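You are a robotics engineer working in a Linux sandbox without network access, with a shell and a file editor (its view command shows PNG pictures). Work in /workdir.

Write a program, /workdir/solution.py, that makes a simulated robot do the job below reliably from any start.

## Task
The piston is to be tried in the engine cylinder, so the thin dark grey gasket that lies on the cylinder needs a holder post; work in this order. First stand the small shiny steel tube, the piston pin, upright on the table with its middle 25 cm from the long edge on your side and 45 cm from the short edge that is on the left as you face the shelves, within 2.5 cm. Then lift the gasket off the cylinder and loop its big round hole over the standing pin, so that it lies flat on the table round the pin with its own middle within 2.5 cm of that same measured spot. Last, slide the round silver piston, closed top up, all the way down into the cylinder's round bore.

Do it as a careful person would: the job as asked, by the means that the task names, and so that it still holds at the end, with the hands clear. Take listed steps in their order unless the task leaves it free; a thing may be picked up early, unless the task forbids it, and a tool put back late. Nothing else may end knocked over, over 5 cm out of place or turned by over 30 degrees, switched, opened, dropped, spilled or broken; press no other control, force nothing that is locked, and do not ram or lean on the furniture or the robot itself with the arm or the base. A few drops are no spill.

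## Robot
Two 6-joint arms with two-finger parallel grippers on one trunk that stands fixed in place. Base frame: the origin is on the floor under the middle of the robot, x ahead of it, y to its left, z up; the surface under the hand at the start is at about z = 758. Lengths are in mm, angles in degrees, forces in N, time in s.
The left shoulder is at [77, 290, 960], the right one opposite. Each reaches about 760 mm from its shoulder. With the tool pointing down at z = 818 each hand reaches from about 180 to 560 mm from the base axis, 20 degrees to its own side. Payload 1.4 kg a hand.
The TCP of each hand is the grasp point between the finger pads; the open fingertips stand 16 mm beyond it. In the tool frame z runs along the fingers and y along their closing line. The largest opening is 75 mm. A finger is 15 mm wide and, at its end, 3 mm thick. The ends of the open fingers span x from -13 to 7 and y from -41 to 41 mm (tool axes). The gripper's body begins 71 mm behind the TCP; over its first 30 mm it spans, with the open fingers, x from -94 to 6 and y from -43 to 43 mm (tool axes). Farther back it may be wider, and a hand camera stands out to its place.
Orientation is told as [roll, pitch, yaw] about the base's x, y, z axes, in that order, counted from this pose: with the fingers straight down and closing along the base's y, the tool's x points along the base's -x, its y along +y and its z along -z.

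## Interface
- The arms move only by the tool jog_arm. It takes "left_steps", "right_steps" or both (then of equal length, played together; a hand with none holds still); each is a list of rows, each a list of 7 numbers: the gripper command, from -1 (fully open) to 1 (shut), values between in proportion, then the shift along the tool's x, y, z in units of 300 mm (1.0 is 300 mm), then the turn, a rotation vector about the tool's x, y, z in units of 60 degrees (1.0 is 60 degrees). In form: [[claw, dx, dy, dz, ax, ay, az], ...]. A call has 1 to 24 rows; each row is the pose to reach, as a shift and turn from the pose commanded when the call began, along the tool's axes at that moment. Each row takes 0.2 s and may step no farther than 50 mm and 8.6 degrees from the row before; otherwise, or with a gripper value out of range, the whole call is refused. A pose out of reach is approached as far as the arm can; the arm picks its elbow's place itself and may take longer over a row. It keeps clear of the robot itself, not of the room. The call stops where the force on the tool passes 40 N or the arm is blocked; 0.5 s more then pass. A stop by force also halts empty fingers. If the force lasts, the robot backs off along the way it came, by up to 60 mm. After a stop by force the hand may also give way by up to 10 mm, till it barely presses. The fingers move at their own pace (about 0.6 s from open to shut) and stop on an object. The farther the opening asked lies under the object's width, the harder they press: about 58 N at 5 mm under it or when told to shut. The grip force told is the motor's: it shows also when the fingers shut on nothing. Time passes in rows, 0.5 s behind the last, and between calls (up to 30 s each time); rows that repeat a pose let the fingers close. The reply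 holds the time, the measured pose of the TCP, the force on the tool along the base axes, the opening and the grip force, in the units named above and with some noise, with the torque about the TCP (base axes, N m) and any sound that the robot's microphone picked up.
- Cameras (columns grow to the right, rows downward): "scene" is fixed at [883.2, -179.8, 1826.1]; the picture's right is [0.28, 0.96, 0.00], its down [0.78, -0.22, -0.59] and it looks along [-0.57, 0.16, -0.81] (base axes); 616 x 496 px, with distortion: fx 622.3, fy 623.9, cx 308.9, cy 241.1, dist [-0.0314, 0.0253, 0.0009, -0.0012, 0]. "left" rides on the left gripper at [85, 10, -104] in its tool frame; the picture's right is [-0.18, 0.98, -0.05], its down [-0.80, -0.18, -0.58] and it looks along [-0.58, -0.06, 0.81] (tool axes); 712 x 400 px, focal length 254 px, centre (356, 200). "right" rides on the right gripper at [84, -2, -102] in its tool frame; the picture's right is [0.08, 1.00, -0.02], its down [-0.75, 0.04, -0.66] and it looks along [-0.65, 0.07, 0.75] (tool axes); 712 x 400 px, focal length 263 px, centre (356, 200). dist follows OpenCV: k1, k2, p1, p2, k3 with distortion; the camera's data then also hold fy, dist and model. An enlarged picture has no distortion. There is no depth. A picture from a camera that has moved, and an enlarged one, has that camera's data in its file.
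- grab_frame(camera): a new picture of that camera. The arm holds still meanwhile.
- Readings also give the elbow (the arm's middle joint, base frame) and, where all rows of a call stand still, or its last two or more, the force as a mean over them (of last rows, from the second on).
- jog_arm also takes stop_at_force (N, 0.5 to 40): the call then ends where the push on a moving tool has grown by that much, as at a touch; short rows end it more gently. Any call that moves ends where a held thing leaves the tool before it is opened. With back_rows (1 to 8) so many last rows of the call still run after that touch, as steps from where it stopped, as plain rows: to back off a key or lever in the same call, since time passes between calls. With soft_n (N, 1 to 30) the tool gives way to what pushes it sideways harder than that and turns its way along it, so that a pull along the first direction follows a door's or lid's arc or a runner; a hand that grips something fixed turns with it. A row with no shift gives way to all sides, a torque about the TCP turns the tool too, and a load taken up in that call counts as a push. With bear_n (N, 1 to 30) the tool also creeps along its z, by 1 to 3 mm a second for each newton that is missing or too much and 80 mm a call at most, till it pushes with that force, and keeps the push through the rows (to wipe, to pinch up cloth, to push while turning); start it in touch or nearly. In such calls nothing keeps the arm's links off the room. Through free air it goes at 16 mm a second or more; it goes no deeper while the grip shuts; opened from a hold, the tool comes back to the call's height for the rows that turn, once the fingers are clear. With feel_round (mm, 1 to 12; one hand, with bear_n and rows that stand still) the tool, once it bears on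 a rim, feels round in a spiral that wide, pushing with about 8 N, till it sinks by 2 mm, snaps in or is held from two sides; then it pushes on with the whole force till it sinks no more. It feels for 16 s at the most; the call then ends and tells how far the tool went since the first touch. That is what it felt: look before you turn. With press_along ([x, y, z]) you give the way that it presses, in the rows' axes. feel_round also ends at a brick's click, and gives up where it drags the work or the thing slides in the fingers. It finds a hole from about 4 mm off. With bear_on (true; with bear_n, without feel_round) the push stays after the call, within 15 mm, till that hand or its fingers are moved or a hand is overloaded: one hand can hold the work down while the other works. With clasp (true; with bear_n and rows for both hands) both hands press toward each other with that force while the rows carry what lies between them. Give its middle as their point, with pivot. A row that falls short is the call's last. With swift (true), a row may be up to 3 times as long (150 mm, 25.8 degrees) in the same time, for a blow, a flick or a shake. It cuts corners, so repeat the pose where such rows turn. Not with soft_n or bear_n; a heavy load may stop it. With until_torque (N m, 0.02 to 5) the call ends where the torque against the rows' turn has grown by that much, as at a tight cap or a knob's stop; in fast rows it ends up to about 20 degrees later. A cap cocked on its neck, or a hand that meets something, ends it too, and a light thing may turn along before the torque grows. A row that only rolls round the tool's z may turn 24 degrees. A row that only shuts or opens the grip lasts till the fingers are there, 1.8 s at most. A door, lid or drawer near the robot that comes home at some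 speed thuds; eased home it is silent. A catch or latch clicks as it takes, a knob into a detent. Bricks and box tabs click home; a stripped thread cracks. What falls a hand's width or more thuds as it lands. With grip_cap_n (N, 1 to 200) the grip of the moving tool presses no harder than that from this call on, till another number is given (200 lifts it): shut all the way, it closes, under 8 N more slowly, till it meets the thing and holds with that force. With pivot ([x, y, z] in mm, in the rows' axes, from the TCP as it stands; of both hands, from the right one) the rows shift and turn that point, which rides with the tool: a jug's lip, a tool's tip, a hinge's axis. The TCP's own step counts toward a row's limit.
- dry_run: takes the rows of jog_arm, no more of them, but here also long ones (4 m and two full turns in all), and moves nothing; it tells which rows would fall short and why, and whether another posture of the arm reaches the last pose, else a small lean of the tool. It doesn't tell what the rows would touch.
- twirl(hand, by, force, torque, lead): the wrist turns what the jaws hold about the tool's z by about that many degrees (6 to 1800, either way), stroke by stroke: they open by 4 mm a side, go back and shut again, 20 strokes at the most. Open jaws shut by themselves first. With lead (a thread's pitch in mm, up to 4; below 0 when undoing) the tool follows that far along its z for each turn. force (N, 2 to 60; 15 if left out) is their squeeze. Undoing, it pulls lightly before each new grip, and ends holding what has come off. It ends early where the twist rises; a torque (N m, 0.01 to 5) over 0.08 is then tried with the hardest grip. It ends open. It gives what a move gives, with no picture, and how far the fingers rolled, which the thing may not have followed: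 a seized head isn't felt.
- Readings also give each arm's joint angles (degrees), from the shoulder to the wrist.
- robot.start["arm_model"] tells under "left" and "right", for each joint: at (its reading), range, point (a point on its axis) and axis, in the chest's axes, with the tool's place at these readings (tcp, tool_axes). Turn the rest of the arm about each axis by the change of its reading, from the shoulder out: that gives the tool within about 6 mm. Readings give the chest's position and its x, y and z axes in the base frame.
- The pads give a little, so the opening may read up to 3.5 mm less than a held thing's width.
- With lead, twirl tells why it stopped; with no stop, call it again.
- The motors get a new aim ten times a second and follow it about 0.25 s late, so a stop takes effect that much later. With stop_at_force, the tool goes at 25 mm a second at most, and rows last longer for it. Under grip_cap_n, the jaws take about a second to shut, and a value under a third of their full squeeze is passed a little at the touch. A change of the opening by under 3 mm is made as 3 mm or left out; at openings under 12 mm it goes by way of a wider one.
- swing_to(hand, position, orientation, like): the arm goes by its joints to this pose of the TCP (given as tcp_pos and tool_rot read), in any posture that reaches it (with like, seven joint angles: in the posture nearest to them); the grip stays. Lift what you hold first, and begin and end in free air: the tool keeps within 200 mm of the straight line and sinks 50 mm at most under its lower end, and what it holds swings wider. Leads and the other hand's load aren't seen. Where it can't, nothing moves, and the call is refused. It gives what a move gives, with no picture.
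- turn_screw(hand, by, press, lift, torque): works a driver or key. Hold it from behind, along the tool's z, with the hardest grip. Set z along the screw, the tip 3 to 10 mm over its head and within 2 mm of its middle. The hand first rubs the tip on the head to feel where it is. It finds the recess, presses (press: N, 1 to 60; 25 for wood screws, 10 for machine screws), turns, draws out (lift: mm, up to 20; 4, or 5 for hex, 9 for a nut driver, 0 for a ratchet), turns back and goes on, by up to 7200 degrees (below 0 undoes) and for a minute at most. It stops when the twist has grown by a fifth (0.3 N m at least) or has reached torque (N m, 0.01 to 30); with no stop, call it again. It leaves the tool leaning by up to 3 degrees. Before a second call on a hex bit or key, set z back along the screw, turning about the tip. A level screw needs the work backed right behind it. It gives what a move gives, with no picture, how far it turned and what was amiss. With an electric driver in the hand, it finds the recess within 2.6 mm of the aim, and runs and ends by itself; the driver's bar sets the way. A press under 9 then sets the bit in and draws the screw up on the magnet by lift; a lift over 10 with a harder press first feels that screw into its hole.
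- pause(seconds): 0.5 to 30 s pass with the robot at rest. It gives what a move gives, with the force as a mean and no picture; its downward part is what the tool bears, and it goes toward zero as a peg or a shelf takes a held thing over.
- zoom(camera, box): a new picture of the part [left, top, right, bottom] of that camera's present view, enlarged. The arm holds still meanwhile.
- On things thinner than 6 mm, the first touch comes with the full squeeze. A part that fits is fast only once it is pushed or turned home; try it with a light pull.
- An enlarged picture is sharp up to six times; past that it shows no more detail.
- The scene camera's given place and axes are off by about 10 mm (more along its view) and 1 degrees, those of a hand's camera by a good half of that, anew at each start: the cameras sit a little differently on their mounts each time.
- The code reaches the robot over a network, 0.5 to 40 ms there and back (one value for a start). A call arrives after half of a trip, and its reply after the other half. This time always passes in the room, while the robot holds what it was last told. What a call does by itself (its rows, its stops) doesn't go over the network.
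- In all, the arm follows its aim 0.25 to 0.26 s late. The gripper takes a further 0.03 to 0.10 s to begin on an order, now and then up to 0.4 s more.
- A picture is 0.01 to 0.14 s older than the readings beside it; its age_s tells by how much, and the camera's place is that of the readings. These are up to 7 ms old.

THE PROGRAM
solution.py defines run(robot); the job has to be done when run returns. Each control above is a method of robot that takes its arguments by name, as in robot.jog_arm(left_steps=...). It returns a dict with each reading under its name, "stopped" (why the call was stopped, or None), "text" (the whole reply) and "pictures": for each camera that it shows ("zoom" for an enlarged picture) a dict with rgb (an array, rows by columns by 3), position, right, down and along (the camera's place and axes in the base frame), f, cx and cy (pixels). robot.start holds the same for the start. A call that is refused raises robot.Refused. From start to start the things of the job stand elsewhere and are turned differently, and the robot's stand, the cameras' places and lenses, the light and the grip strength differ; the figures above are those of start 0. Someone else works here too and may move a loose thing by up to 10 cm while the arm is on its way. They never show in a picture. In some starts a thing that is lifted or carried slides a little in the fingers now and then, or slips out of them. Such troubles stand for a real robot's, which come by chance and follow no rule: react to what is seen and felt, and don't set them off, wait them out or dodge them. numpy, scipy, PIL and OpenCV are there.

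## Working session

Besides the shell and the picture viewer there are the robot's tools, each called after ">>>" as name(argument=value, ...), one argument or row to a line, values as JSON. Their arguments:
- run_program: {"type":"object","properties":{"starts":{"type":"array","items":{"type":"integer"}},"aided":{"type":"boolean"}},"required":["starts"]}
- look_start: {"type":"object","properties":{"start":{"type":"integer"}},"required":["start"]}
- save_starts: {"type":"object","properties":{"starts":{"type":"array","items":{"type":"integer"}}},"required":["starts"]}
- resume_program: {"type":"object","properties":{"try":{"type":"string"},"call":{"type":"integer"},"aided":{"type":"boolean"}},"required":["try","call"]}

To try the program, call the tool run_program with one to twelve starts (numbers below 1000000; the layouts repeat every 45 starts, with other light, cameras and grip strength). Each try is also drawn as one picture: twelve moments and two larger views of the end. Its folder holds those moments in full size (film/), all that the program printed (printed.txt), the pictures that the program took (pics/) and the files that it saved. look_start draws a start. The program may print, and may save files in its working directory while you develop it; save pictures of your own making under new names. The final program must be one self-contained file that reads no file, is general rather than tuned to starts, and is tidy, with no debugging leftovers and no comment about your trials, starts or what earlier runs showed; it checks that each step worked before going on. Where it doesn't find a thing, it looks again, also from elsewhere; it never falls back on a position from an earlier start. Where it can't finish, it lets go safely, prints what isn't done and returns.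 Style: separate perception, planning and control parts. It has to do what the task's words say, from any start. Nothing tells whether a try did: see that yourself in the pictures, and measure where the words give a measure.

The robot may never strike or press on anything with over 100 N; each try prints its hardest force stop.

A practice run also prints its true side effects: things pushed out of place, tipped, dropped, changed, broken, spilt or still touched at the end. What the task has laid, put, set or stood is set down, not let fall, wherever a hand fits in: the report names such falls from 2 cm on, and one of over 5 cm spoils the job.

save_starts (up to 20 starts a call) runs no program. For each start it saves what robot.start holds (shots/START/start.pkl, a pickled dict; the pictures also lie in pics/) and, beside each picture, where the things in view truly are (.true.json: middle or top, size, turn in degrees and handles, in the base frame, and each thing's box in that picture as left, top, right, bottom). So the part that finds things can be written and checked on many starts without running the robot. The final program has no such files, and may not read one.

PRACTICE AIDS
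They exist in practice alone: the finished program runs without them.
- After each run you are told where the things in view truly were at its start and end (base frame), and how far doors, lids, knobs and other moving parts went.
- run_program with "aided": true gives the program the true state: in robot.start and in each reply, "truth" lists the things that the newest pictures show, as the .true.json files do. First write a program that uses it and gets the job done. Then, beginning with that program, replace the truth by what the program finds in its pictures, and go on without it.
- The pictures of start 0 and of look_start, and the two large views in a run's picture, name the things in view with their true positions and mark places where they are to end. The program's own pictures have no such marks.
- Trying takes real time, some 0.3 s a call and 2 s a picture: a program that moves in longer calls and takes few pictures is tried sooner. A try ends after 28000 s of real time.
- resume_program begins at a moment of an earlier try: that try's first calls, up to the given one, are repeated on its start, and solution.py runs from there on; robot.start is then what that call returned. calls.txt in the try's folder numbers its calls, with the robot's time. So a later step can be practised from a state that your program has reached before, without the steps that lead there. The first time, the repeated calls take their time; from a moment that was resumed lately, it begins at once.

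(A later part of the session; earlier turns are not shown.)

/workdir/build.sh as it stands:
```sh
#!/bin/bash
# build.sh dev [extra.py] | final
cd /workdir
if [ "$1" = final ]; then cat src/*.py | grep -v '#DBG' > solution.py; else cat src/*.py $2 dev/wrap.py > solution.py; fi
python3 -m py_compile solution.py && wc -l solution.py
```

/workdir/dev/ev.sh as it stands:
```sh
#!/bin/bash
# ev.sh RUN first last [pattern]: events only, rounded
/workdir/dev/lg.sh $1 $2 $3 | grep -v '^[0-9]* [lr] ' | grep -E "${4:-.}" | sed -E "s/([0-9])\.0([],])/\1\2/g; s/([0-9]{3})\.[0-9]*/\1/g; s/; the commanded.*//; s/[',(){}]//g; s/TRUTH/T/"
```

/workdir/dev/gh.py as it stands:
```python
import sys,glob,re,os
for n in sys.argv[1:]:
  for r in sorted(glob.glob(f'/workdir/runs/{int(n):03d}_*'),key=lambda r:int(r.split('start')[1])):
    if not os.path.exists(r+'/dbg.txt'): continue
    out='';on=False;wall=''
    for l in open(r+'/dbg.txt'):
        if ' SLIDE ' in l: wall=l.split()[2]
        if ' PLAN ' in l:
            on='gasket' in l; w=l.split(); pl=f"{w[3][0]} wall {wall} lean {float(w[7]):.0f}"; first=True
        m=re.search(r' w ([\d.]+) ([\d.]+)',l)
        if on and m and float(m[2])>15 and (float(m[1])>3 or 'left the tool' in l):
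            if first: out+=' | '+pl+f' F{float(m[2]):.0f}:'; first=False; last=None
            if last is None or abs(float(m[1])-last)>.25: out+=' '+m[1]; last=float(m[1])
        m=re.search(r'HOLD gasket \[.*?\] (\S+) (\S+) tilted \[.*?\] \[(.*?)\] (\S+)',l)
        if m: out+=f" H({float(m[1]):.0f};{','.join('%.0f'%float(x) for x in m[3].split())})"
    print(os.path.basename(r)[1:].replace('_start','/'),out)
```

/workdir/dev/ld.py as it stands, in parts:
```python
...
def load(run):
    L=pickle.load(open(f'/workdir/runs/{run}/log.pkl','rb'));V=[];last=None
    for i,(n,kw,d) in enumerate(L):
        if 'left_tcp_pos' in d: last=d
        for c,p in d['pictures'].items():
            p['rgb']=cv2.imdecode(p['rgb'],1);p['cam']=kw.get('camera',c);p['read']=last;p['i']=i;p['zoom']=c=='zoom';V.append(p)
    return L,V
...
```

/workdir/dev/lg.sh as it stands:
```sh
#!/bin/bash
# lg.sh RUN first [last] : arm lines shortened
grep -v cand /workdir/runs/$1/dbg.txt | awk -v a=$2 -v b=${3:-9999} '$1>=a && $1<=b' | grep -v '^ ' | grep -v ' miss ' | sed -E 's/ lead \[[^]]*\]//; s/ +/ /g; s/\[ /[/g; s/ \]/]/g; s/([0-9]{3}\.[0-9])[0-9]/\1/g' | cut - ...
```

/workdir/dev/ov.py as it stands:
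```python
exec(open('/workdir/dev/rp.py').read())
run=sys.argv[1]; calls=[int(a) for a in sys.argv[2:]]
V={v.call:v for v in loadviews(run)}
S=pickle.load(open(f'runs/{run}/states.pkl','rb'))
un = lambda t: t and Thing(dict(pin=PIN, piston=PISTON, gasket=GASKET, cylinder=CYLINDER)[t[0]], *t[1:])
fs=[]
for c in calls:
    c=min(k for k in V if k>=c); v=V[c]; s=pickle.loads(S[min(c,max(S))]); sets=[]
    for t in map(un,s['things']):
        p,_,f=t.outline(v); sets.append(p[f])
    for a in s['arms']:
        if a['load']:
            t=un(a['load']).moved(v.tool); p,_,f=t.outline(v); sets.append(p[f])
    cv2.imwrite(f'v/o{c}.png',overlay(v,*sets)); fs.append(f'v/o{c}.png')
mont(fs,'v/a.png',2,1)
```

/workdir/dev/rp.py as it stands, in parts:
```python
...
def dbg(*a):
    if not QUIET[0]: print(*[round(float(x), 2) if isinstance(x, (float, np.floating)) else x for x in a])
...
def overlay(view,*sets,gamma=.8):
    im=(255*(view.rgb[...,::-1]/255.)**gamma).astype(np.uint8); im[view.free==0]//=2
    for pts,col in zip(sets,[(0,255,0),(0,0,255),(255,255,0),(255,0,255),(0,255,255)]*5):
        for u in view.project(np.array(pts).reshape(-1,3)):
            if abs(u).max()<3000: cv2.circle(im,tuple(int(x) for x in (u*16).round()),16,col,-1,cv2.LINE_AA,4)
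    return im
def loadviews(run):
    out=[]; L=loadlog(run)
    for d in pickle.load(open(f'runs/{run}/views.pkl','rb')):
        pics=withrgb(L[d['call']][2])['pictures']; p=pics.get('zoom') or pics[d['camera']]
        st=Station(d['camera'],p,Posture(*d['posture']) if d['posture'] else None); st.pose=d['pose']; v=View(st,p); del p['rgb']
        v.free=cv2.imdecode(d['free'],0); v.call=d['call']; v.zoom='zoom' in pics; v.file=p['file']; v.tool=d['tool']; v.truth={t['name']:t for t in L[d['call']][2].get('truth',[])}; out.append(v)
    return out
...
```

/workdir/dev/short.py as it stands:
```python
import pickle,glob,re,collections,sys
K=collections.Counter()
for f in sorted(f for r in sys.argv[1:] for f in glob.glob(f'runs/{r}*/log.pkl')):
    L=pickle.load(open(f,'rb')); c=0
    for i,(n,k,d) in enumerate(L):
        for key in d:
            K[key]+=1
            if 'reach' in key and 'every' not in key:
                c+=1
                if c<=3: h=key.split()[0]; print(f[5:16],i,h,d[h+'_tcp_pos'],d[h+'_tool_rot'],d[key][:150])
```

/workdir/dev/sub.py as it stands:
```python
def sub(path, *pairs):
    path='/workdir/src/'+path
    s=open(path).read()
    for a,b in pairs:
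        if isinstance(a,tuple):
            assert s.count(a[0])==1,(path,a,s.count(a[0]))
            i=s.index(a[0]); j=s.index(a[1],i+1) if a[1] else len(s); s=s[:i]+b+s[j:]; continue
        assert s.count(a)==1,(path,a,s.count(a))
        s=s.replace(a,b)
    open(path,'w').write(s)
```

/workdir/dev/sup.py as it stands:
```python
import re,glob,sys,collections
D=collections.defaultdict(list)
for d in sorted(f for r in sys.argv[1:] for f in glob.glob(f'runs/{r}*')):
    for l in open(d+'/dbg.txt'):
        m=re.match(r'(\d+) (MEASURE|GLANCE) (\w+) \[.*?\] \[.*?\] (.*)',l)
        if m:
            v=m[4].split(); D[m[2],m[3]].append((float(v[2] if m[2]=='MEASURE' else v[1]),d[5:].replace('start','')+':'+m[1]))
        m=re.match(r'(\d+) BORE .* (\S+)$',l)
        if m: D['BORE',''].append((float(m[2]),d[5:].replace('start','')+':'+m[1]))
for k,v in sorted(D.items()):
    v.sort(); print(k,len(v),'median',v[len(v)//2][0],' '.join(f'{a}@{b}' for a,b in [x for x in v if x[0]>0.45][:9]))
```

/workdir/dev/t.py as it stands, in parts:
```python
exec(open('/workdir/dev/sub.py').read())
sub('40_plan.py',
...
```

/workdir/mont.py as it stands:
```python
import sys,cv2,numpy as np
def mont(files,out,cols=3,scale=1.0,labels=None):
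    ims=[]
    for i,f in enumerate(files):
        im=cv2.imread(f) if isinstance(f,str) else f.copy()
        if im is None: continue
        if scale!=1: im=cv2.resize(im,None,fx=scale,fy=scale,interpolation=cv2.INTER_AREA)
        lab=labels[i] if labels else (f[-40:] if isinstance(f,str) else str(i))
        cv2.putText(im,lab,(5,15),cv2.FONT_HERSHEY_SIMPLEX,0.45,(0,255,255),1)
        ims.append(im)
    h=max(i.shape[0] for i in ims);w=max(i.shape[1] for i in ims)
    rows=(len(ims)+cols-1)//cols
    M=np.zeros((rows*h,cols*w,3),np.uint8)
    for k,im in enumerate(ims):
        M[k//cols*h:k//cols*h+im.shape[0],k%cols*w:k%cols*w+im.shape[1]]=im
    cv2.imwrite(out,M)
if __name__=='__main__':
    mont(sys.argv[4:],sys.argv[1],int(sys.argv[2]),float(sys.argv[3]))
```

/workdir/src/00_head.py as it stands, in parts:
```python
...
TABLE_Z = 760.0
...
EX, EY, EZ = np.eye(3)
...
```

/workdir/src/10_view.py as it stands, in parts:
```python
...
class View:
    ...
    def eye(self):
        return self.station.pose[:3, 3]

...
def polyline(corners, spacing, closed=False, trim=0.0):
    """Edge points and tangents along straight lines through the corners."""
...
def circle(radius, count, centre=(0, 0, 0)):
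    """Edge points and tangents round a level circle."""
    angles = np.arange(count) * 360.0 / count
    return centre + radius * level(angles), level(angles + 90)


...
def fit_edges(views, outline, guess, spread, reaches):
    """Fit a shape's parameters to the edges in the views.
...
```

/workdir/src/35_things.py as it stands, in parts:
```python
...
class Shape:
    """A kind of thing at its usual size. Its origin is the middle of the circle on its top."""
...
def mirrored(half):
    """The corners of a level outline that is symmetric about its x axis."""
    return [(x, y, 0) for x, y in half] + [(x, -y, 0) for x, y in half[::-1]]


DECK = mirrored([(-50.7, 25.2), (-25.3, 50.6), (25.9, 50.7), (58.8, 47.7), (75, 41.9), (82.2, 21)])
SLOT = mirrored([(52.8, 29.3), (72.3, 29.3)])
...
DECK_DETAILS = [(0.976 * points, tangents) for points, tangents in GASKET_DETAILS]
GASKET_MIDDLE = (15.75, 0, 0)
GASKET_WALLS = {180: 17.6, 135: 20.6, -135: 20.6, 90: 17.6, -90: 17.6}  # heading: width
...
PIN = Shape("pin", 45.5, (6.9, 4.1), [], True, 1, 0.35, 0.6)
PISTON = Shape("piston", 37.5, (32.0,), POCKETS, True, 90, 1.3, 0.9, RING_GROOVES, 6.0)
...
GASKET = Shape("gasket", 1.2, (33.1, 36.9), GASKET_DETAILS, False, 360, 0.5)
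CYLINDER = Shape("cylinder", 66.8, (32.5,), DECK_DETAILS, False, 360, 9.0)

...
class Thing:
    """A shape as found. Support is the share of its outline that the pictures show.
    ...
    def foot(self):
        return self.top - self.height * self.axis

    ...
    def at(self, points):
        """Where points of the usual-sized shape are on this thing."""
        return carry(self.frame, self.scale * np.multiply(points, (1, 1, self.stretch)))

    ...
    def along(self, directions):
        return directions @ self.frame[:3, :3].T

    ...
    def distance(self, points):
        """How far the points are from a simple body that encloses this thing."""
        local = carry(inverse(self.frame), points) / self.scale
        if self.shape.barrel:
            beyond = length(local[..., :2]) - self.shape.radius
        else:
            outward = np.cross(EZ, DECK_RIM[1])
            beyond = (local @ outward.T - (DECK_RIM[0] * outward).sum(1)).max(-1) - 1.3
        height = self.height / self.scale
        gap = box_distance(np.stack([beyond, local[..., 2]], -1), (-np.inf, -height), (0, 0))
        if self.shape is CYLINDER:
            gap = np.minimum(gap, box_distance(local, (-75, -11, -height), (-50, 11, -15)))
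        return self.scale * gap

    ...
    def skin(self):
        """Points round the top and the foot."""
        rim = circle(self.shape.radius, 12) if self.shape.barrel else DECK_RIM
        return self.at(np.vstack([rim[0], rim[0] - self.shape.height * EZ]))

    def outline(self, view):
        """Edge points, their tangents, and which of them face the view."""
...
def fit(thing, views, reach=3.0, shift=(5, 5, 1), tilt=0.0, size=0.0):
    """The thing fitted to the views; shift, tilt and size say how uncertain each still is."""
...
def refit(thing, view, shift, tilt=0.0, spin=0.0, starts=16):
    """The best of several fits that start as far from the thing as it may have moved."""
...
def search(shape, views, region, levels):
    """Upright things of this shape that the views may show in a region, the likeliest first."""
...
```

```bash
cd /workdir; cat > dev/cyl.py <<'E'
exec(open('/workdir/dev/rp.py').read())
import re
un = lambda t: t and Thing(dict(pin=PIN, piston=PISTON, gasket=GASKET, cylinder=CYLINDER)[t[0]], *t[1:])
fs=[]
for run in sys.argv[1:]:
    c=int(re.search(r'^(\d+) MEASURE cylinder',open(f'runs/{run}/dbg.txt').read(),re.M)[1])
    V={v.call:v for v in loadviews(run)}; vs=[V[c-3],V[c]] if c-3 in V else [V[c-4],V[c]]
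    s=pickle.loads(pickle.load(open(f'runs/{run}/states.pkl','rb'))[c]); T={t.shape:t for t in map(un,s['things'])}; cyl=T[CYLINDER]
    tr={t['name']:t['size'] for n,k,d in pickle.load(open(f'runs/{run}/log.pkl','rb'))[:60] for t in d.get('truth',[]) if t['name'] in ('engine cylinder','piston')}
    out=f"{run} {tr} est {cyl.scale:.3f} g {T[GASKET].scale:.3f} z {cyl.foot[2]-TABLE_Z:.1f} "
    for v in vs:
        a=fit(cyl,[v],3,(5,5,5)); b=fit(cyl,[v],3,(5,5,5),tilt=3); out+=f"| {a.support:.2f} dz {a.foot[2]-TABLE_Z:.1f} ; {b.support:.2f} t {b.tilt:.1f} "
        if len(fs)<2: p,_,f=b.outline(v); cv2.imwrite(f'v/o{len(fs)}.png',overlay(v,p[f])); fs.append(f'v/o{len(fs)}.png')
    print(out)
mont(fs,'v/a.png',2,1)
E
python3 dev/cyl.py 051_start66 051_start93 039_start67 047_start63 040_start57 040_start58 047_start64 047_start73 051_start94; grep -n "def fit_edges" -B32 -A42 src/10_view.py | cut -d- -f2- | grep -v '^$'
```

```text
051_start66 {'piston': [64.0, 64.0, 38.0], 'engine cylinder': [154.0, 104.0, 66.0]} est 1.010 g 0.944 z -3.7 | 0.71 dz -3.7 ; 0.78 t 1.0 | 0.73 dz -2.8 ; 0.79 t 1.0 
051_start93 {'piston': [63.0, 63.0, 37.0], 'engine cylinder': [152.0, 103.0, 66.0]} est 0.993 g 0.973 z -1.6 | 0.90 dz -2.3 ; 0.90 t 0.4 | 0.68 dz -1.7 ; 0.71 t 0.2 
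039_start67 {'piston': [67.0, 67.0, 40.0], 'engine cylinder': [162.0, 109.0, 70.0]} est 1.054 g 1.025 z -1.3 | 0.83 dz -1.7 ; 0.84 t 0.1 | 0.89 dz -1.9 ; 0.90 t 0.3 
047_start63 {'piston': [68.0, 68.0, 40.0], 'engine cylinder': [165.0, 111.0, 71.0]} est 1.078 g 0.977 z -1.7 | 0.79 dz -2.7 ; 0.76 t 0.7 | 0.83 dz -1.6 ; 0.74 t 0.9 
040_start57 {'piston': [71.0, 71.0, 42.0], 'engine cylinder': [172.0, 116.0, 74.0]} est 1.119 g 0.992 z -0.8 | 0.83 dz -1.6 ; 0.83 t 0.2 | 0.92 dz -1.5 ; 0.92 t 0.4 
040_start58 {'piston': [68.0, 68.0, 40.0], 'engine cylinder': [163.0, 110.0, 70.0]} est 1.063 g 0.973 z -1.4 | 0.82 dz -2.2 ; 0.79 t 0.3 | 0.91 dz -3.0 ; 0.91 t 0.3 
047_start64 {'piston': [64.0, 64.0, 38.0], 'engine cylinder': [153.0, 104.0, 66.0]} est 1.000 g 1.024 z -0.9 | 0.33 dz 5.9 ; 0.55 t 3.1 | 0.91 dz -1.4 ; 0.92 t 0.1 
047_start73 {'piston': [65.0, 65.0, 38.0], 'engine cylinder': [156.0, 106.0, 68.0]} est 1.019 g 1.025 z -1.6 | 0.90 dz -2.4 ; 0.89 t 0.5 | 0.89 dz -1.4 ; 0.85 t 0.7 
051_start94 {'piston': [70.0, 70.0, 42.0], 'engine cylinder': [169.0, 114.0, 73.0]} est 1.100 g 0.951 z -1.2 | 0.83 dz -1.3 ; 0.82 t 0.2 | 0.91 dz -1.6 ; 0.92 t 0.3 
    return shown * strength ** 2 / (strength ** 2 + faint ** 2), shown
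def in_batches(function, items, size=200):
    """A function of a long array, worked out piece by piece to spare memory."""
    return np.concatenate([function(part) for part in np.array_split(items, len(items) // size + 1)])
def best_shift(view, points, tangents, shifts, faint=0.03):
    """Of the shifts, the one that brings the outline onto the most edges."""
    def merit(some):
        return edge_evidence(view, points + some[:, None], tangents, faint)[0].sum(1)
    return shifts[in_batches(merit, shifts).argmax()]
def nearest_edges(view, pixels, normals, reach):
    """Offsets along the normals to the best edge within reach (pixels), and its strength."""
    steps = np.arange(-np.ceil(2 * reach) - 1, np.ceil(2 * reach) + 2) / 2
    line = pixels[:, None] + steps[:, None] * normals[:, None]
    beside = normals[:, None, ::-1] * [1, -1]
    profile = np.mean([view.edge_strength(line + k * beside, normals[:, None])
                       for k in (-1, 0, 1)], 0)
    before, here, after = profile[:, :-2], profile[:, 1:-1], profile[:, 2:]
    peaks = np.where((here >= before) & (here > after), here, 0)
    merit = peaks / (peaks + 0.08) * np.exp(-(steps[1:-1] / reach) ** 2)
    best = np.arange(len(pixels)), merit.argmax(1)
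    bend = np.maximum(2 * here[best] - before[best] - after[best], 1e-6)
    fraction = np.clip((after[best] - before[best]) / (2 * bend), -0.5, 0.5)
    return steps[1:-1][best[1]] + fraction / 2, peaks[best]
235:def fit_edges(views, outline, guess, spread, reaches):
    """Fit a shape's parameters to the edges in the views.
    outline(parameters, view) gives edge points, their tangents and which of them face the view.
    `spread` is the guess's uncertainty, and `reaches` says how far (mm) edges are sought in each
    round. Returns the parameters and, for each view, the share of the outline that is in view
    and the share of that part which lies on edges.
    """
    guess, spread = np.array(guess, float), np.array(spread, float)
    free = np.flatnonzero(spread)
    values, shares = guess.copy(), np.zeros((len(views), 2))
    for reach in reaches:
        slopes, misses, weights = [np.zeros((0, len(free)))], [np.zeros(0)], [np.zeros(0)]
        for index, view in enumerate(views):
            points, tangents, facing = outline(values, view)
            used = facing & view.shows(points)
            shares[index] = used.sum() / max(facing.sum(), 1), 0
            if used.sum() < 5:
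                continue
            pixels, normals = view.trace(points[used], tangents[used])
            scale = np.median(view.pixels_per_mm(points[used]))
            offsets, strength = nearest_edges(view, pixels, normals, max(reach * scale, 1.5))
            noise = np.hypot(0.35, 0.25 * reach * scale)
            moved = [view.project(outline(values + 0.01 * spread * row, view)[0][used])
                     for row in np.eye(len(values))[free]]
            slopes.append(((np.array(moved) - pixels) * normals).sum(2).T / 0.01 / noise)
            misses.append(offsets / noise)
            weights.append(strength ** 2 / (strength ** 2 + 0.03 ** 2))
            near = np.abs(offsets) < np.hypot(0.8, 0.4 * scale)
            shares[index, 1] = np.mean(near & (strength > 0.02))
        slope, miss, weight = map(np.concatenate, (slopes, misses, weights))
        prior, step = (values - guess)[free] / spread[free], np.zeros(len(free))
        for _ in range(5):
            weighted = slope.T * (0.3 * weight / (1 + (miss - slope @ step) ** 2))
            step = np.linalg.solve(weighted @ slope + np.eye(len(free)), weighted @ miss - prior)
        values[free] += step * spread[free]
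    return values, shares
```

View /workdir/v/a.png

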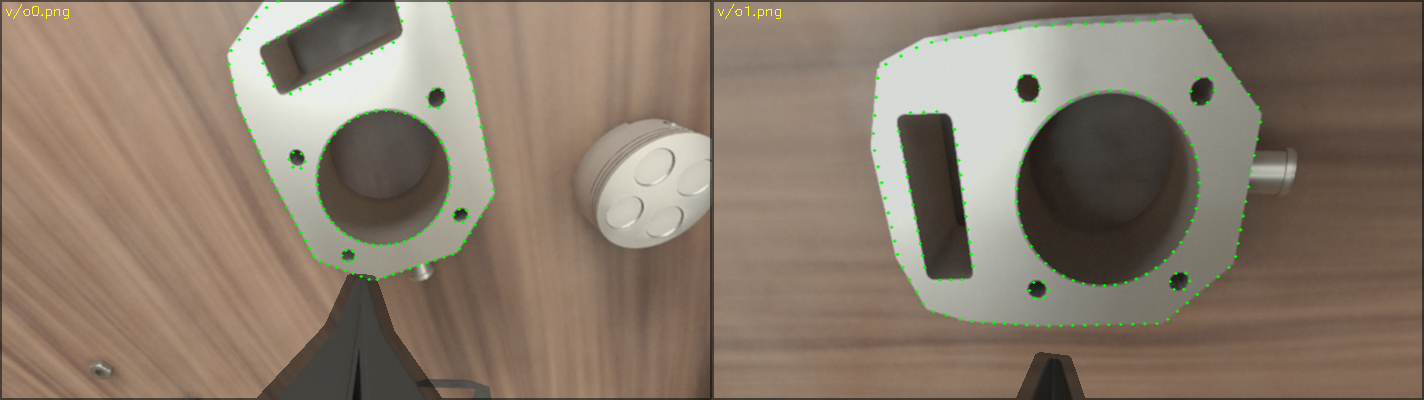

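```bash
cd /workdir; cat > dev/deck.py <<'E'
exec(open('/workdir/dev/rp.py').read())
import re
un = lambda t: t and Thing(dict(pin=PIN, piston=PISTON, gasket=GASKET, cylinder=CYLINDER)[t[0]], *t[1:])
def shape(p,r=32.5):
    return Shape("cylinder",66.2,(r,),[polyline(mirrored([tuple(x) for x in p[:12].reshape(6,2)]),5,closed=True),polyline(mirrored([(p[12],p[14]),(p[13],p[14])]),5,closed=True,trim=3),*(circle(p[19],6,h) for h in mirrored([tuple(p[15:17]),tuple(p[17:19])]))],False,360,9.0)
p=0.976*np.array([-50.7,25.2,-25.3,50.6,25.9,50.7,58.8,47.7,75,41.9,82.2,21,52.8,72.3,29.3,-30.3,32.2,26.8,34.6,3.9])
D=[]
for run in sys.argv[1:]:
    c=int(re.search(r'^(\d+) MEASURE cylinder',open(f'runs/{run}/dbg.txt').read(),re.M)[1])
    V={v.call:v for v in loadviews(run)}; vs=[V[c-3],V[c]] if c-3 in V else [V[c-4],V[c]]
    s=pickle.loads(pickle.load(open(f'runs/{run}/states.pkl','rb'))[c]); T={t.shape:t for t in map(un,s['things'])}; del V
    D+=[[v,refit(T[CYLINDER],v,(3,3,2),spin=3,starts=4)] for v in vs]
for it in range(5):
    S=shape(p)
    for d in D: d[1]=fit(replace(d[1].levelled,shape=S),[d[0]],2,(3,3,3),tilt=0.5)
    print(np.round(sorted(d[1].support for d in D),2)[[0,1,2,len(D)//2,-1]], np.mean([d[1].foot[2]-TABLE_Z for d in D]).round(1))
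    n=len(S.face[0]); J=[]
    for k in range(20):
        for e in (1e-4,-1e-4):
            f=shape(p+e*np.eye(20)[k]).face[0]
            if len(f)==n: J.append((f-S.face[0])/e); break
    J=np.array(J); W={id(v):t for v,t in D}
    dp,_=fit_edges([d[0] for d in D],lambda q,v:(W[id(v)].at(S.face[0]+np.tensordot(q,J,1)),W[id(v)].along(S.face[1]),np.ones(n,bool)),np.zeros(20),np.ones(20),[2,1.5,1,0.7])
    p=p+dp
print(p.round(1).tolist())
E
python3 dev/deck.py 051_start66 051_start93 039_start67 047_start63 040_start57 040_start58 047_start64 047_start73 051_start94 040_start46 047_start61 040_start54
```

```text
[0.68 0.73 0.74 0.84 0.92] -1.6
[0.84 0.85 0.88 0.92 0.97] -1.5
[0.84 0.88 0.88 0.92 0.97] -1.5
[0.83 0.88 0.88 0.92 0.97] -1.6
[0.85 0.88 0.88 0.92 0.97] -1.6
[-49.2, 24.8, -24.4, 49.6, 25.1, 49.6, 57.6, 46.7, 73.5, 40.9, 81.3, 19.1, 52.0, 70.6, 28.4, -29.2, 31.4, 26.1, 34.2, 3.7]
```

```bash
cd /workdir; grep -h -B1 "not where it was" runs/03[4-9]*/dbg.txt runs/04[07]*/dbg.txt runs/051*/dbg.txt | grep GLANCE | awk '{printf "%s:%s ", $3, $NF}'; echo; grep -n "DECK\b\|SLOT\|DECK_RIM" src/*.py | cut -c1-120; python3 - <<'E'
exec(open('dev/sub.py').read())
sub('35_things.py',(('DECK = mirrored(','GASKET_MIDDLE = '),'''def plate_details(rim, slot, holes, hole_radius):
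    """The edges of the gasket or of the cylinder's deck, from the corners and holes of one half."""
    return [polyline(mirrored(rim), 5, closed=True), polyline(mirrored(slot), 5, closed=True, trim=3),
            *(circle(hole_radius, 6, hole) for hole in mirrored(holes))]


GASKET_RIM = [(-50.7, 25.2), (-25.3, 50.6), (25.9, 50.7), (58.8, 47.7), (75, 41.9), (82.2, 21)]
DECK_RIM = [(-49.2, 24.8), (-24.4, 49.6), (25.1, 49.6), (57.6, 46.7), (73.5, 40.9), (81.3, 19.1)]
GASKET_DETAILS = plate_details(GASKET_RIM, [(52.8, 29.3), (72.3, 29.3)], [(-30.3, 32.2), (26.8, 34.6)], 3.9)
DECK_DETAILS = plate_details(DECK_RIM, [(52, 28.4), (70.6, 28.4)], [(-29.2, 31.4), (26.1, 34.2)], 3.7)
FOOTPRINT = polyline(mirrored(GASKET_RIM), 15, closed=True)
'''),('np.cross(EZ, DECK_RIM[1])','np.cross(EZ, FOOTPRINT[1])'),('(DECK_RIM[0] * outward)','(FOOTPRINT[0] * outward)'),('else DECK_RIM\n','else FOOTPRINT\n'),('"cylinder", 66.8','"cylinder", 66.4'))
E
./build.sh dev
```

```text
piston:0.1 piston:0.07 piston:0.1 piston:0.11 piston:0.07 piston:0.09 piston:0.05 piston:0.05 pin:0.55 piston:0.07 piston:0.04 piston:0.08 piston:0.21 piston:0.0 piston:0.1 cylinder:0.59 cylinder:0.58 piston:0.08 piston:0.18 
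src/35_things.py:56:DECK = mirrored([(-50.7, 25.2), (-25.3, 50.6), (25.9, 50.7), (58.8, 47.7), (75, 41.9), (82.2, 21)])
src/35_things.py:57:SLOT = mirrored([(52.8, 29.3), (72.3, 29.3)])
src/35_things.py:58:DECK_RIM = polyline(DECK, 15, closed=True)
src/35_things.py:59:GASKET_DETAILS = [polyline(DECK, 5, closed=True), polyline(SLOT, 5, closed=True, trim=3),
src/35_things.py:165:            outward = np.cross(EZ, DECK_RIM[1])
src/35_things.py:166:            beyond = (local @ outward.T - (DECK_RIM[0] * outward).sum(1)).max(-1) - 1.3
src/35_things.py:176:        rim = circle(self.shape.radius, 12) if self.shape.barrel else DECK_RIM
2491 solution.py
```

>>> run_program(
  starts=[97,98,99,100,101,102,103,104,105,106,107,108],
  aided=true,
)

```text
start 97: the program ran to its end; ended at 433 s after 213 calls; force stops 0; side effects: none; picture: runs/052_start97/film.png
truly, at the start (base frame, mm): 
truly, at the end (base frame, mm): wrist pin middle [350.0, 208.0, 786.0], turned -145.0 degrees; folding table top top [812.0, 4.0, 764.0], turned -48.0 degrees; steel head gasket middle [351.0, 211.0, 765.0], turned 72.0 degrees; piston middle [491.0, -32.0, 783.0], turned 49.0 degrees; cylinder bore top [491.0, -32.0, 765.0], turned -58.0 degrees
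The job is done.

start 98: the program ran to its end; ended at 475 s after 227 calls; force stops 0; side effects: none; picture: runs/052_start98/film.png
truly, at the start (base frame, mm): wrist pin middle [670.0, 195.0, 785.0], turned 144.0 degrees; folding table top top [676.0, -278.0, 763.0], turned -90.0 degrees; steel head gasket middle [639.0, -108.0, 832.0], turned -90.0 degrees; piston middle [435.0, -16.0, 782.0], turned 121.0 degrees; cylinder bore top [639.0, -93.0, 763.0], turned -102.0 degrees; engine cylinder middle [639.0, -96.0, 797.0], turned -90.0 degrees
truly, at the end (base frame, mm): wrist pin middle [473.0, 178.0, 785.0], turned 137.0 degrees; folding table top top [676.0, -278.0, 763.0], turned -90.0 degrees; steel head gasket middle [475.0, 177.0, 764.0], turned -86.0 degrees; piston middle [636.0, -95.0, 782.0], turned 105.0 degrees; cylinder bore top [636.0, -95.0, 763.0], turned -100.0 degrees
truly, parts that move: small torque wrench setting grip turns from 0 (shut) to 270 (open) degrees: 0 at the start, 0 to 0 on the way, 0 at the end
The job is done.

start 99: the program ran to its end; ended at 627 s after 289 calls; force stops 0; side effects: none; picture: runs/052_start99/film.png
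truly, at the start (base frame, mm): wrist pin middle [518.0, 128.0, 784.0], turned -164.0 degrees; folding table top top [625.0, -284.0, 761.0], turned -94.0 degrees; steel head gasket middle [451.0, -101.0, 834.0], turned -94.0 degrees; piston middle [273.0, -184.0, 781.0], turned -97.0 degrees; cylinder bore top [452.0, -86.0, 761.0], turned -106.0 degrees; engine cylinder middle [451.0, -90.0, 797.0], turned -94.0 degrees; steel rule middle [517.0, -414.0, 762.0], turned -137.0 degrees; cylinder stud middle [624.0, 511.0, 764.0], turned -91.0 degrees; short socket middle [550.0, -431.0, 775.0], turned -140.0 degrees; cylinder stud middle [626.0, 548.0, 764.0], turned -95.0 degrees; cylinder stud middle [631.0, 530.0, 764.0], turned -93.0 degrees; can lid middle [655.0, -411.0, 943.0], turned -19.0 degrees; cylinder stud middle [634.0, 567.0, 764.0], turned -97.0 degrees
truly, at the end (base frame, mm): wrist pin middle [446.0, 186.0, 784.0], turned -160.0 degrees; folding table top top [625.0, -284.0, 761.0], turned -94.0 degrees; steel head gasket middle [445.0, 191.0, 761.0], turned 113.0 degrees; piston middle [448.0, -87.0, 781.0], turned -121.0 degrees; cylinder bore top [448.0, -87.0, 761.0], turned -100.0 degrees; steel rule middle [517.0, -414.0, 762.0], turned -137.0 degrees; small torque wrench setting grip middle [489.0, -662.0, 778.0], turned to 0.0 degrees (shut 0.0, open 270.0); short socket middle [550.0, -431.0, 775.0], turned -140.0 degrees; can lid middle [655.0, -411.0, 943.0], turned -19.0 degrees; small ratchet middle [599.0, -506.0, 771.0], turned -165.0 degrees
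truly, parts that move: small torque wrench setting grip turns from 0 (shut) to 270 (open) degrees: 0 at the start, 0 to 0 on the way, 0 at the end
Setback: the piston is not where it was.
Setback: the right arm stopped (stopped in row 8 (right hand): the held thing left the tool; the commanded pose is now the measured one).
The job is done.

start 100: the program ran to its end; ended at 427 s after 196 calls; force stops 0; side effects: none; picture: runs/052_start100/film.png
truly, at the start (base frame, mm): wrist pin middle [570.0, 122.0, 779.0], turned 70.0 degrees; folding table top top [561.0, -366.0, 756.0], turned -97.0 degrees; steel head gasket middle [539.0, -193.0, 824.0], turned -97.0 degrees; piston middle [413.0, -22.0, 775.0], turned 128.0 degrees; cylinder bore top [540.0, -178.0, 756.0], turned -109.0 degrees; engine cylinder middle [540.0, -181.0, 790.0], turned -97.0 degrees; cylinder stud middle [593.0, 428.0, 760.0], turned -94.0 degrees; cylinder stud middle [597.0, 466.0, 760.0], turned -98.0 degrees; cylinder stud middle [601.0, 445.0, 760.0], turned -96.0 degrees; cylinder stud middle [606.0, 485.0, 760.0], turned -100.0 degrees; short socket middle [515.0, -452.0, 770.0], turned -118.0 degrees
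truly, at the end (base frame, mm): wrist pin middle [402.0, 114.0, 779.0], turned 61.0 degrees; folding table top top [561.0, -366.0, 756.0], turned -97.0 degrees; steel head gasket middle [409.0, 115.0, 757.0], turned 0.0 degrees; piston middle [537.0, -177.0, 775.0], turned 129.0 degrees; cylinder bore top [537.0, -176.0, 756.0], turned -105.0 degrees; steel rule middle [448.0, -550.0, 757.0], turned 177.0 degrees; can lid middle [587.0, -494.0, 939.0], turned -22.0 degrees; short socket middle [515.0, -452.0, 770.0], turned -118.0 degrees; small ratchet middle [526.0, -587.0, 766.0], turned -167.0 degrees; parts cleaner can middle [587.0, -494.0, 846.0], turned -22.0 degrees; small torque wrench setting grip middle [410.0, -739.0, 773.0], turned to 0.0 degrees (shut 0.0, open 270.0); taper punch middle [518.0, -667.0, 763.0], turned 110.0 degrees; cylinder stud middle [593.0, 428.0, 760.0], turned -94.0 degrees; cylinder stud middle [597.0, 466.0, 760.0], turned -98.0 degrees
truly, parts that move: small torque wrench setting grip turns from 0 (shut) to 270 (open) degrees: 0 at the start, 0 to 0 on the way, 0 at the end
The job is done.

start 101: the program ran to its end; ended at 445 s after 227 calls; force stops 0; side effects: none; picture: runs/052_start101/film.png
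truly, at the start (base frame, mm): wrist pin middle [675.0, 301.0, 779.0], turned -178.0 degrees; folding table top top [708.0, -174.0, 756.0], turned -83.0 degrees; steel head gasket middle [549.0, 29.0, 823.0], turned -83.0 degrees; piston middle [302.0, 98.0, 775.0], turned -59.0 degrees; cylinder bore top [547.0, 44.0, 757.0], turned -95.0 degrees; engine cylinder middle [548.0, 41.0, 789.0], turned -83.0 degrees; cylinder stud middle [560.0, 607.0, 760.0], turned -80.0 degrees; cylinder stud middle [564.0, 627.0, 760.0], turned -82.0 degrees; head nut middle [736.0, 211.0, 760.0], turned 13.0 degrees; cylinder stud middle [556.0, 644.0, 760.0], turned -84.0 degrees
truly, at the end (base frame, mm): wrist pin middle [454.0, 258.0, 779.0], turned 174.0 degrees; folding table top top [708.0, -174.0, 756.0], turned -83.0 degrees; steel head gasket middle [454.0, 260.0, 757.0], turned 39.0 degrees; piston middle [547.0, 46.0, 775.0], turned -17.0 degrees; cylinder bore top [547.0, 47.0, 757.0], turned -91.0 degrees; cylinder stud middle [560.0, 607.0, 760.0], turned -80.0 degrees; cylinder stud middle [564.0, 627.0, 760.0], turned -82.0 degrees; cylinder stud middle [556.0, 644.0, 760.0], turned -84.0 degrees
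The job is done.

start 102: the program ran to its end; ended at 433 s after 204 calls; force stops 0; side effects: none; picture: runs/052_start102/film.png
truly, at the start (base frame, mm): wrist pin middle [615.0, -74.0, 791.0], turned -71.0 degrees; folding table top top [625.0, -377.0, 769.0], turned -96.0 degrees; steel head gasket middle [555.0, -199.0, 844.0], turned -96.0 degrees; piston middle [368.0, -176.0, 790.0], turned -80.0 degrees; cylinder bore top [556.0, -183.0, 770.0], turned -108.0 degrees; engine cylinder middle [556.0, -187.0, 806.0], turned -96.0 degrees; cylinder stud middle [653.0, 416.0, 773.0], turned -93.0 degrees; cylinder stud middle [657.0, 456.0, 773.0], turned -97.0 degrees; cylinder stud middle [661.0, 434.0, 773.0], turned -95.0 degrees; cylinder stud middle [665.0, 473.0, 773.0], turned -99.0 degrees
truly, at the end (base frame, mm): wrist pin middle [469.0, 100.0, 791.0], turned -64.0 degrees; folding table top top [625.0, -377.0, 769.0], turned -96.0 degrees; steel head gasket middle [472.0, 96.0, 770.0], turned -26.0 degrees; piston middle [554.0, -184.0, 790.0], turned -88.0 degrees; cylinder bore top [554.0, -184.0, 770.0], turned -106.0 degrees; steel rule middle [513.0, -516.0, 770.0], turned -136.0 degrees; short socket middle [558.0, -524.0, 783.0], turned -149.0 degrees; can lid middle [651.0, -505.0, 952.0], turned -21.0 degrees; small torque wrench setting grip middle [475.0, -750.0, 786.0], turned to 0.0 degrees (shut 0.0, open 270.0); small ratchet middle [590.0, -598.0, 779.0], turned -167.0 degrees
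truly, parts that move: small torque wrench setting grip turns from 0 (shut) to 270 (open) degrees: 0 at the start, 0 to 0 on the way, 0 at the end
The job is done.

start 103: the program ran to its end; ended at 438 s after 203 calls; force stops 0; side effects: none; picture: runs/052_start103/film.png
truly, at the start (base frame, mm): wrist pin middle [607.0, 188.0, 779.0], turned -150.0 degrees; folding table top top [653.0, -231.0, 758.0], turned -89.0 degrees; steel head gasket middle [514.0, -29.0, 829.0], turned -89.0 degrees; piston middle [272.0, 44.0, 777.0], turned 137.0 degrees; engine cylinder middle [513.0, -17.0, 793.0], turned -89.0 degrees
truly, at the end (base frame, mm): wrist pin middle [437.0, 223.0, 779.0], turned -152.0 degrees; folding table top top [653.0, -231.0, 758.0], turned -89.0 degrees; steel head gasket middle [438.0, 226.0, 758.0], turned 33.0 degrees; piston middle [510.0, -14.0, 777.0], turned 169.0 degrees; small torque wrench setting grip middle [552.0, -620.0, 774.0], turned to 0.0 degrees (shut 0.0, open 270.0); steel rule middle [576.0, -413.0, 759.0], turned 177.0 degrees; cylinder stud middle [579.0, 559.0, 762.0], turned -86.0 degrees; cylinder stud middle [584.0, 580.0, 762.0], turned -88.0 degrees
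truly, parts that move: small torque wrench setting grip turns from 0 (shut) to 270 (open) degrees: 0 at the start, 0 to 0 on the way, 0 at the end
The job is done.

start 104: the program ran to its end; ended at 494 s after 234 calls; force stops 0; side effects: none; picture: runs/052_start104/film.png
truly, at the start (base frame, mm): wrist pin middle [642.0, 228.0, 792.0], turned 172.0 degrees; folding table top top [621.0, -226.0, 768.0], turned -88.0 degrees; steel head gasket middle [559.0, -58.0, 836.0], turned -88.0 degrees; piston middle [364.0, -5.0, 787.0], turned 171.0 degrees; engine cylinder middle [558.0, -46.0, 802.0], turned -88.0 degrees; steel rule middle [519.0, -379.0, 768.0], turned -126.0 degrees; can lid middle [664.0, -348.0, 950.0], turned -13.0 degrees; short socket middle [579.0, -379.0, 781.0], turned -114.0 degrees; parts cleaner can middle [664.0, -348.0, 857.0], turned -13.0 degrees
truly, at the end (base frame, mm): wrist pin middle [400.0, 226.0, 792.0], turned 167.0 degrees; folding table top top [621.0, -226.0, 768.0], turned -88.0 degrees; steel head gasket middle [399.0, 223.0, 768.0], turned -103.0 degrees; piston middle [560.0, -35.0, 787.0], turned 147.0 degrees; steel rule middle [519.0, -379.0, 768.0], turned -126.0 degrees; small torque wrench setting grip middle [524.0, -616.0, 784.0], turned to 0.0 degrees (shut 0.0, open 270.0); cylinder stud middle [539.0, 564.0, 771.0], turned -85.0 degrees; cylinder stud middle [537.0, 602.0, 771.0], turned -89.0 degrees; cylinder stud middle [544.0, 584.0, 771.0], turned -87.0 degrees; short socket middle [579.0, -379.0, 781.0], turned -114.0 degrees
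truly, parts that move: small torque wrench setting grip turns from 0 (shut) to 270 (open) degrees: 0 at the start, 0 to 0 on the way, 0 at the end
The job is done.

start 105: the program ran to its end; ended at 472 s after 218 calls; force stops 0; side effects: none; picture: runs/052_start105/film.png
truly, at the start (base frame, mm): wrist pin middle [466.0, -24.0, 784.0], turned -144.0 degrees; folding table top top [603.0, -370.0, 759.0], turned -95.0 degrees; steel head gasket middle [429.0, -184.0, 830.0], turned -95.0 degrees; piston middle [226.0, -102.0, 779.0], turned 104.0 degrees; engine cylinder middle [430.0, -173.0, 794.0], turned -95.0 degrees; short socket middle [511.0, -484.0, 773.0], turned -133.0 degrees; can lid middle [632.0, -497.0, 942.0], turned -20.0 degrees; parts cleaner can middle [632.0, -497.0, 849.0], turned -20.0 degrees; steel rule middle [512.0, -559.0, 760.0], turned -162.0 degrees; small ratchet middle [574.0, -592.0, 769.0], turned -166.0 degrees
truly, at the end (base frame, mm): wrist pin middle [435.0, 104.0, 784.0], turned -136.0 degrees; folding table top top [603.0, -370.0, 759.0], turned -95.0 degrees; steel head gasket middle [440.0, 104.0, 760.0], turned -3.0 degrees; piston middle [427.0, -171.0, 779.0], turned 75.0 degrees; cylinder bore top [427.0, -171.0, 760.0], turned -100.0 degrees; short socket middle [511.0, -484.0, 773.0], turned -133.0 degrees; steel rule middle [512.0, -559.0, 760.0], turned -162.0 degrees; engine cylinder middle [427.0, -174.0, 794.0], turned -88.0 degrees; small torque wrench setting grip middle [462.0, -746.0, 776.0], turned to 0.0 degrees (shut 0.0, open 270.0); small ratchet middle [574.0, -592.0, 769.0], turned -166.0 degrees; parts cleaner can middle [632.0, -497.0, 849.0], turned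 -20.0 degrees
truly, parts that move: small torque wrench setting grip turns from 0 (shut) to 270 (open) degrees: 0 at the start, 0 to 0 on the way, 0 at the end
The job is done.

start 106: the program ran to its end; ended at 411 s after 192 calls; force stops 0; side effects: none; picture: runs/052_start106/film.png
truly, at the start (base frame, mm): 
truly, at the end (base frame, mm): 
truly, parts that move: small torque wrench setting grip turns from 0 (shut) to 270 (open) degrees: 0 at the start, 0 to 0 on the way, 0 at the end
The job is done.

start 107: the program ran to its end; ended at 514 s after 240 calls; force stops 0; side effects: none; picture: runs/052_start107/film.png
truly, at the start (base frame, mm): wrist pin middle [612.0, 130.0, 788.0], turned -179.0 degrees; folding table top top [666.0, -313.0, 766.0], turned -90.0 degrees; steel head gasket middle [583.0, -143.0, 839.0], turned -90.0 degrees; piston middle [371.0, -154.0, 787.0], turned 113.0 degrees; cylinder bore top [583.0, -127.0, 766.0], turned -102.0 degrees; engine cylinder middle [583.0, -131.0, 802.0], turned -90.0 degrees; cylinder stud middle [614.0, 479.0, 770.0], turned -87.0 degrees; cylinder stud middle [615.0, 519.0, 770.0], turned -91.0 degrees; cylinder stud middle [620.0, 498.0, 770.0], turned -89.0 degrees; cylinder stud middle [621.0, 538.0, 770.0], turned -93.0 degrees
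truly, at the end (base frame, mm): 
Setback: the piston is not where it was.
The job is done.

start 108: the program ran to its end; ended at 415 s after 195 calls; force stops 0; side effects: none; picture: runs/052_start108/film.png
truly, at the start (base frame, mm): wrist pin middle [549.0, 2.0, 774.0], turned 68.0 degrees; folding table top top [637.0, -246.0, 751.0], turned -86.0 degrees; steel head gasket middle [409.0, -90.0, 823.0], turned -86.0 degrees; piston middle [287.0, -17.0, 771.0], turned -113.0 degrees; engine cylinder middle [408.0, -79.0, 786.0], turned -86.0 degrees; head nut middle [611.0, 63.0, 755.0], turned -45.0 degrees; head nut middle [633.0, 116.0, 755.0], turned -32.0 degrees; short socket middle [583.0, -375.0, 765.0], turned -50.0 degrees; head nut middle [698.0, 91.0, 759.0], turned -63.0 degrees; head nut middle [683.0, 14.0, 755.0], turned -72.0 degrees; spark plug middle [646.0, 377.0, 832.0], turned -44.0 degrees
truly, at the end (base frame, mm): 
truly, parts that move: small torque wrench setting grip turns from 0 (shut) to 270 (open) degrees: 0 at the start, 0 to 0 on the way, 0 at the end
The job is done.
```

```bash
cd /workdir; cp -r src src_old8; python3 dev/res.py 052; python3 dev/short.py 052; python3 dev/sup.py 052 | cut -c1-130; python3 dev/gh.py 052; grep -c REGRIP runs/052*/dbg.txt | grep -v ':0'
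```

```text
052_start97 213 pin [-6. -2.] 0 gasket [-7.  1.] 0 piston [ -4.   3. -14.] cyl [0. 0.] 0.0 dips 1 plans nggs setb 0
052_start98 227 pin [-1.  2.] 0 gasket [0. 4.] 0 piston [  0.   3. -15.] cyl [-3. -2.] 2.0 dips 1 plans nggs setb 0
052_start99 289 pin [-1. -6.] 0 gasket [-6. -8.] 0 piston [  0.   4. -16.] cyl [-3. -1.] 6.0 dips 1 plans nggsss setb 2
052_start100 196 pin [ -2. -11.] 0 gasket [-4. -4.] 0 piston [  0.   3. -15.] cyl [-3.  1.] 4.0 dips 1 plans nggs setb 0
052_start101 227 pin [-5.  6.] 0 gasket [-7.  6.] 0 piston [  0.   3. -14.] cyl [-1.  2.] 4.0 dips 1 plans nggss setb 0
052_start102 204 pin [-3. -0.] 0 gasket [1. 3.] 0 piston [  0.   4. -16.] cyl [-2. -1.] 2.0 dips 1 plans nggs setb 0
052_start103 203 pin [-3. -3.] 0 gasket [-6. -2.] 0 piston [  0.   3. -16.] cyl [-3.  0.] 6.0 dips 1 plans nggs setb 0
052_start104 234 pin [-4. -0.] 0 gasket [-1. -1.] 0 piston [  0.   3. -15.] cyl [2. 8.] -1.0 dips 1 plans nggss setb 0
052_start105 218 pin [-3. -4.] 0 gasket [-3.  1.] 0 piston [  0.   3. -15.] cyl [-3. -1.] 7.0 dips 2 plans nggs setb 0
052_start106 192 pin [-4.  1.] 0 gasket [-0. -2.] 0 piston [  0.   3. -16.] cyl [-1.  0.] 1.0 dips 1 plans nggs setb 0
052_start107 240 pin [-4.  1.] 0 gasket [0. 1.] 0 piston [-212.  -23.  -15.] cyl [0. 0.] 0.0 dips 1 plans nggss setb 1
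052_start108 195 pin [1. 2.] 0 gasket [2. 1.] 0 piston [  0.   4. -15.] cyl [-1.  0.] 0.0 dips 1 plans nggs setb 0
('BORE', '') 14 median 0.83 0.72@052_101:225 0.73@052_103:201 0.73@052_104:232 0.79@052_101:188 0.79@052_107:238 0.8@052_102:203 0
('GLANCE', 'cylinder') 13 median 0.95 0.76@052_100:164 0.82@052_104:164 0.88@052_108:160 0.92@052_98:191 0.93@052_102:169 0.94@052
('GLANCE', 'gasket') 27 median 0.9 0.82@052_97:89 0.83@052_98:115 0.87@052_108:86 0.87@052_98:88 0.88@052_100:100 0.88@052_100:88 
('GLANCE', 'pin') 12 median 1.0 0.95@052_105:55 0.95@052_108:55 0.97@052_102:55 1.0@052_100:55 1.0@052_101:56 1.0@052_103:56 1.0@0
('GLANCE', 'piston') 15 median 0.89 0.84@052_100:153 0.85@052_98:178 0.86@052_101:146 0.87@052_107:195 0.89@052_102:157 0.89@052_1
('MEASURE', 'cylinder') 29 median 0.94 0.69@052_104:195 0.74@052_101:188 0.81@052_101:143 0.87@052_108:147 0.89@052_105:217 0.89@0
('MEASURE', 'gasket') 41 median 0.92 0.88@052_104:86 0.89@052_100:85 0.89@052_97:86 0.9@052_101:131 0.9@052_101:182 0.9@052_101:21
('MEASURE', 'pin') 53 median 0.97 0.91@052_101:213 0.92@052_101:125 0.92@052_105:77 0.92@052_106:124 0.92@052_108:179 0.93@052_105
('MEASURE', 'piston') 18 median 0.97 0.9@052_101:137 0.94@052_103:145 0.95@052_98:169 0.96@052_102:148 0.96@052_108:141 0.97@052_1
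52/97  | l wall 180 lean -0 F18: 18.2 H(6;0,-0) H(0;0,-0) 17.9 H(-0;-0,0)
52/98  | r wall -135 lean 45 F18: 17.7 H(3;5,5) 17.3 H(-7;-1,0) 18.1 H(-2;-1,0) H(-0;-0,-0)
52/99  | l wall -135 lean -0 F16: 18.6 H(-0;0,-0) H(-0;-2,0)
52/100  | r wall -135 lean 10 F19: 17.9 H(5;-1,1) 17.6 H(3;-1,3)
52/101  | l wall -135 lean -0 F15: 18.2 H(1;-0,0) H(0;-0,-0)
52/102  | r wall 180 lean 25 F18: 18.0 H(-0;-0,0) H(-0;-0,-1)
52/103  | l wall -135 lean -0 F17: 18.0 H(-1;-1,0) H(0;-0,0)
52/104  | l wall 180 lean 30 F19: 18.9 H(-0;0,0) H(-0;0,0)
52/105  | r wall 180 lean 20 F16: 17.4 H(-1;-0,0) 16.9 H(-1;3,-3)
52/106  | l wall 180 lean -0 F19: 19.0 H(-0;-0,-0) H(-1;-3,-3)
52/107  | r wall 180 lean 40 F18: 18.6 H(2;-0,-0) H(-9;12,2)
52/108  | l wall 180 lean -0 F16: 17.9 H(-2;-0,0) H(-0;0,0)
runs/052_start97/dbg.txt:1
runs/052_start98/dbg.txt:2
```

```bash
cd /workdir; cat > dev/ends.py <<'E'
import sys,cv2,numpy as np
T=[]
for r in sys.argv[1:]:
    im=cv2.imread(f'runs/{r}/film.png')[600:,70:570][150:]; cv2.putText(im,r,(5,18),0,0.6,(0,255,255),2); T.append(im)
while len(T)%3: T.append(T[0]*0)
cv2.imwrite('v/a.png',np.vstack([np.hstack(T[i:i+3]) for i in range(0,len(T),3)]))
E
python3 dev/ends.py 052_start107 052_start97 047_start92; dev/ev.sh 052_start107 100 125 "HOLD|PLAN|T "; dev/ev.sh 052_start98 95 150 "HOLD|PLAN|REGRIP|T "
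```

```text
108 HOLD gasket [1.36 -0.67 -0.26] 2.45 0.89 tilted [-1.91 -0.53 -0.09] [-0.32 -0.08] 0.73
110 HOLD gasket [-2.98 13.17 -0.02] -8.74 0.48 tilted [6.73 3.08 -0.75] [12.03 1.95] 0.67
97 PLAN gasket right room 1.0 lean 45.0 swing 20.79 -0.7
108 HOLD gasket [6.23 2.13 -0.] 3.04 0.63 tilted [13.7 -10.97 4.44] [4.87 4.81] 0.72
108 REGRIP [-4.72 -4.78 0.26] -1.85
122 HOLD gasket [-4.05 -2.51 0.39] -7.02 0.81 tilted [-3.98 -2. 0.11] [-0.58 0.07] 0.93
122 REGRIP [0.73 0.11 -8.43] 3.65
136 HOLD gasket [-2.08 0.26 1.85] -1.55 0.69 tilted [-1.19 1.03 1.28] [-0.65 0.44] 0.93
138 HOLD gasket [0.06 0.21 -0.47] -0.05 0.92 tilted [0.11 0.22 -0.45] [-0.01 -0.05] 0.93
```

View /workdir/v/a.png

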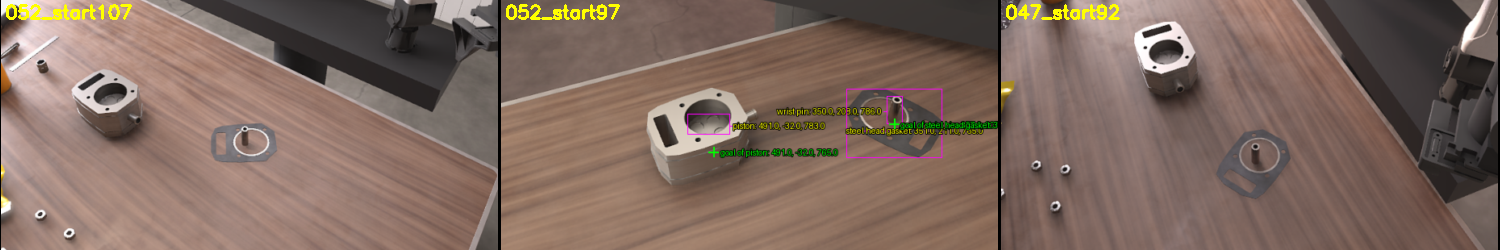

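```bash
cd /workdir; python3 dev/ov.py 052_start107 108 110; cp v/a.png v/b.png; python3 dev/ov.py 052_start98 108 122; python3 -c "
import cv2,numpy as np
cv2.imwrite('v/a.png',np.vstack([cv2.imread('v/b.png'),cv2.imread('v/a.png')]))"; dev/ev.sh 052_start107 110 145 "MEASURE gask"; dev/lg.sh 052_start107 105 112
```

```text
134 MEASURE gasket [451 153 761] [-2.39 0.74 0.01] -48.53 1.02 0.94 0.83 tilted 0.37 0.93
105 r 226.4 [589.1 -44.25 823.8] F [-1.5 -1.8 0.2] w 33.0 0.1 
106 r 228.3 [590.4 -43.62 824.3] F [1. 1.3 0.4] w 18.6 17.7 
107 r 230.3 [585.1 -86.05 848.3] F [-0.3 0. -3.1] w 18.6 17.7 
108 TRUTH {'gasket': ([587.0, -103.0, 855.0], -86.0, 0)}
108 HOLD gasket [1.36 -0.67 -0.26] 2.45 0.89 tilted [-1.91 -0.53 -0.09] [-0.32 -0.08] 0.73
109 r 235.0 [455.7 151.8 833.3] F [0.9 0.2 2.1] w 18.4 15.9 
110 TRUTH {'gasket': ([468.0, 142.0, 837.0], -41.0, 7)}
110 HOLD gasket [-2.98 13.17 -0.02] -8.74 0.48 tilted [6.73 3.08 -0.75] [12.03 1.95] 0.67
111 r 239.6 [454.5 154.2 789.8] F [-0.5 -1.1 0.8] w 18.4 15.7 
112 r 241.0 [453.9 153.6 785.8] F [0.5 -0.3 2.2] w 18.4 16.8 
```

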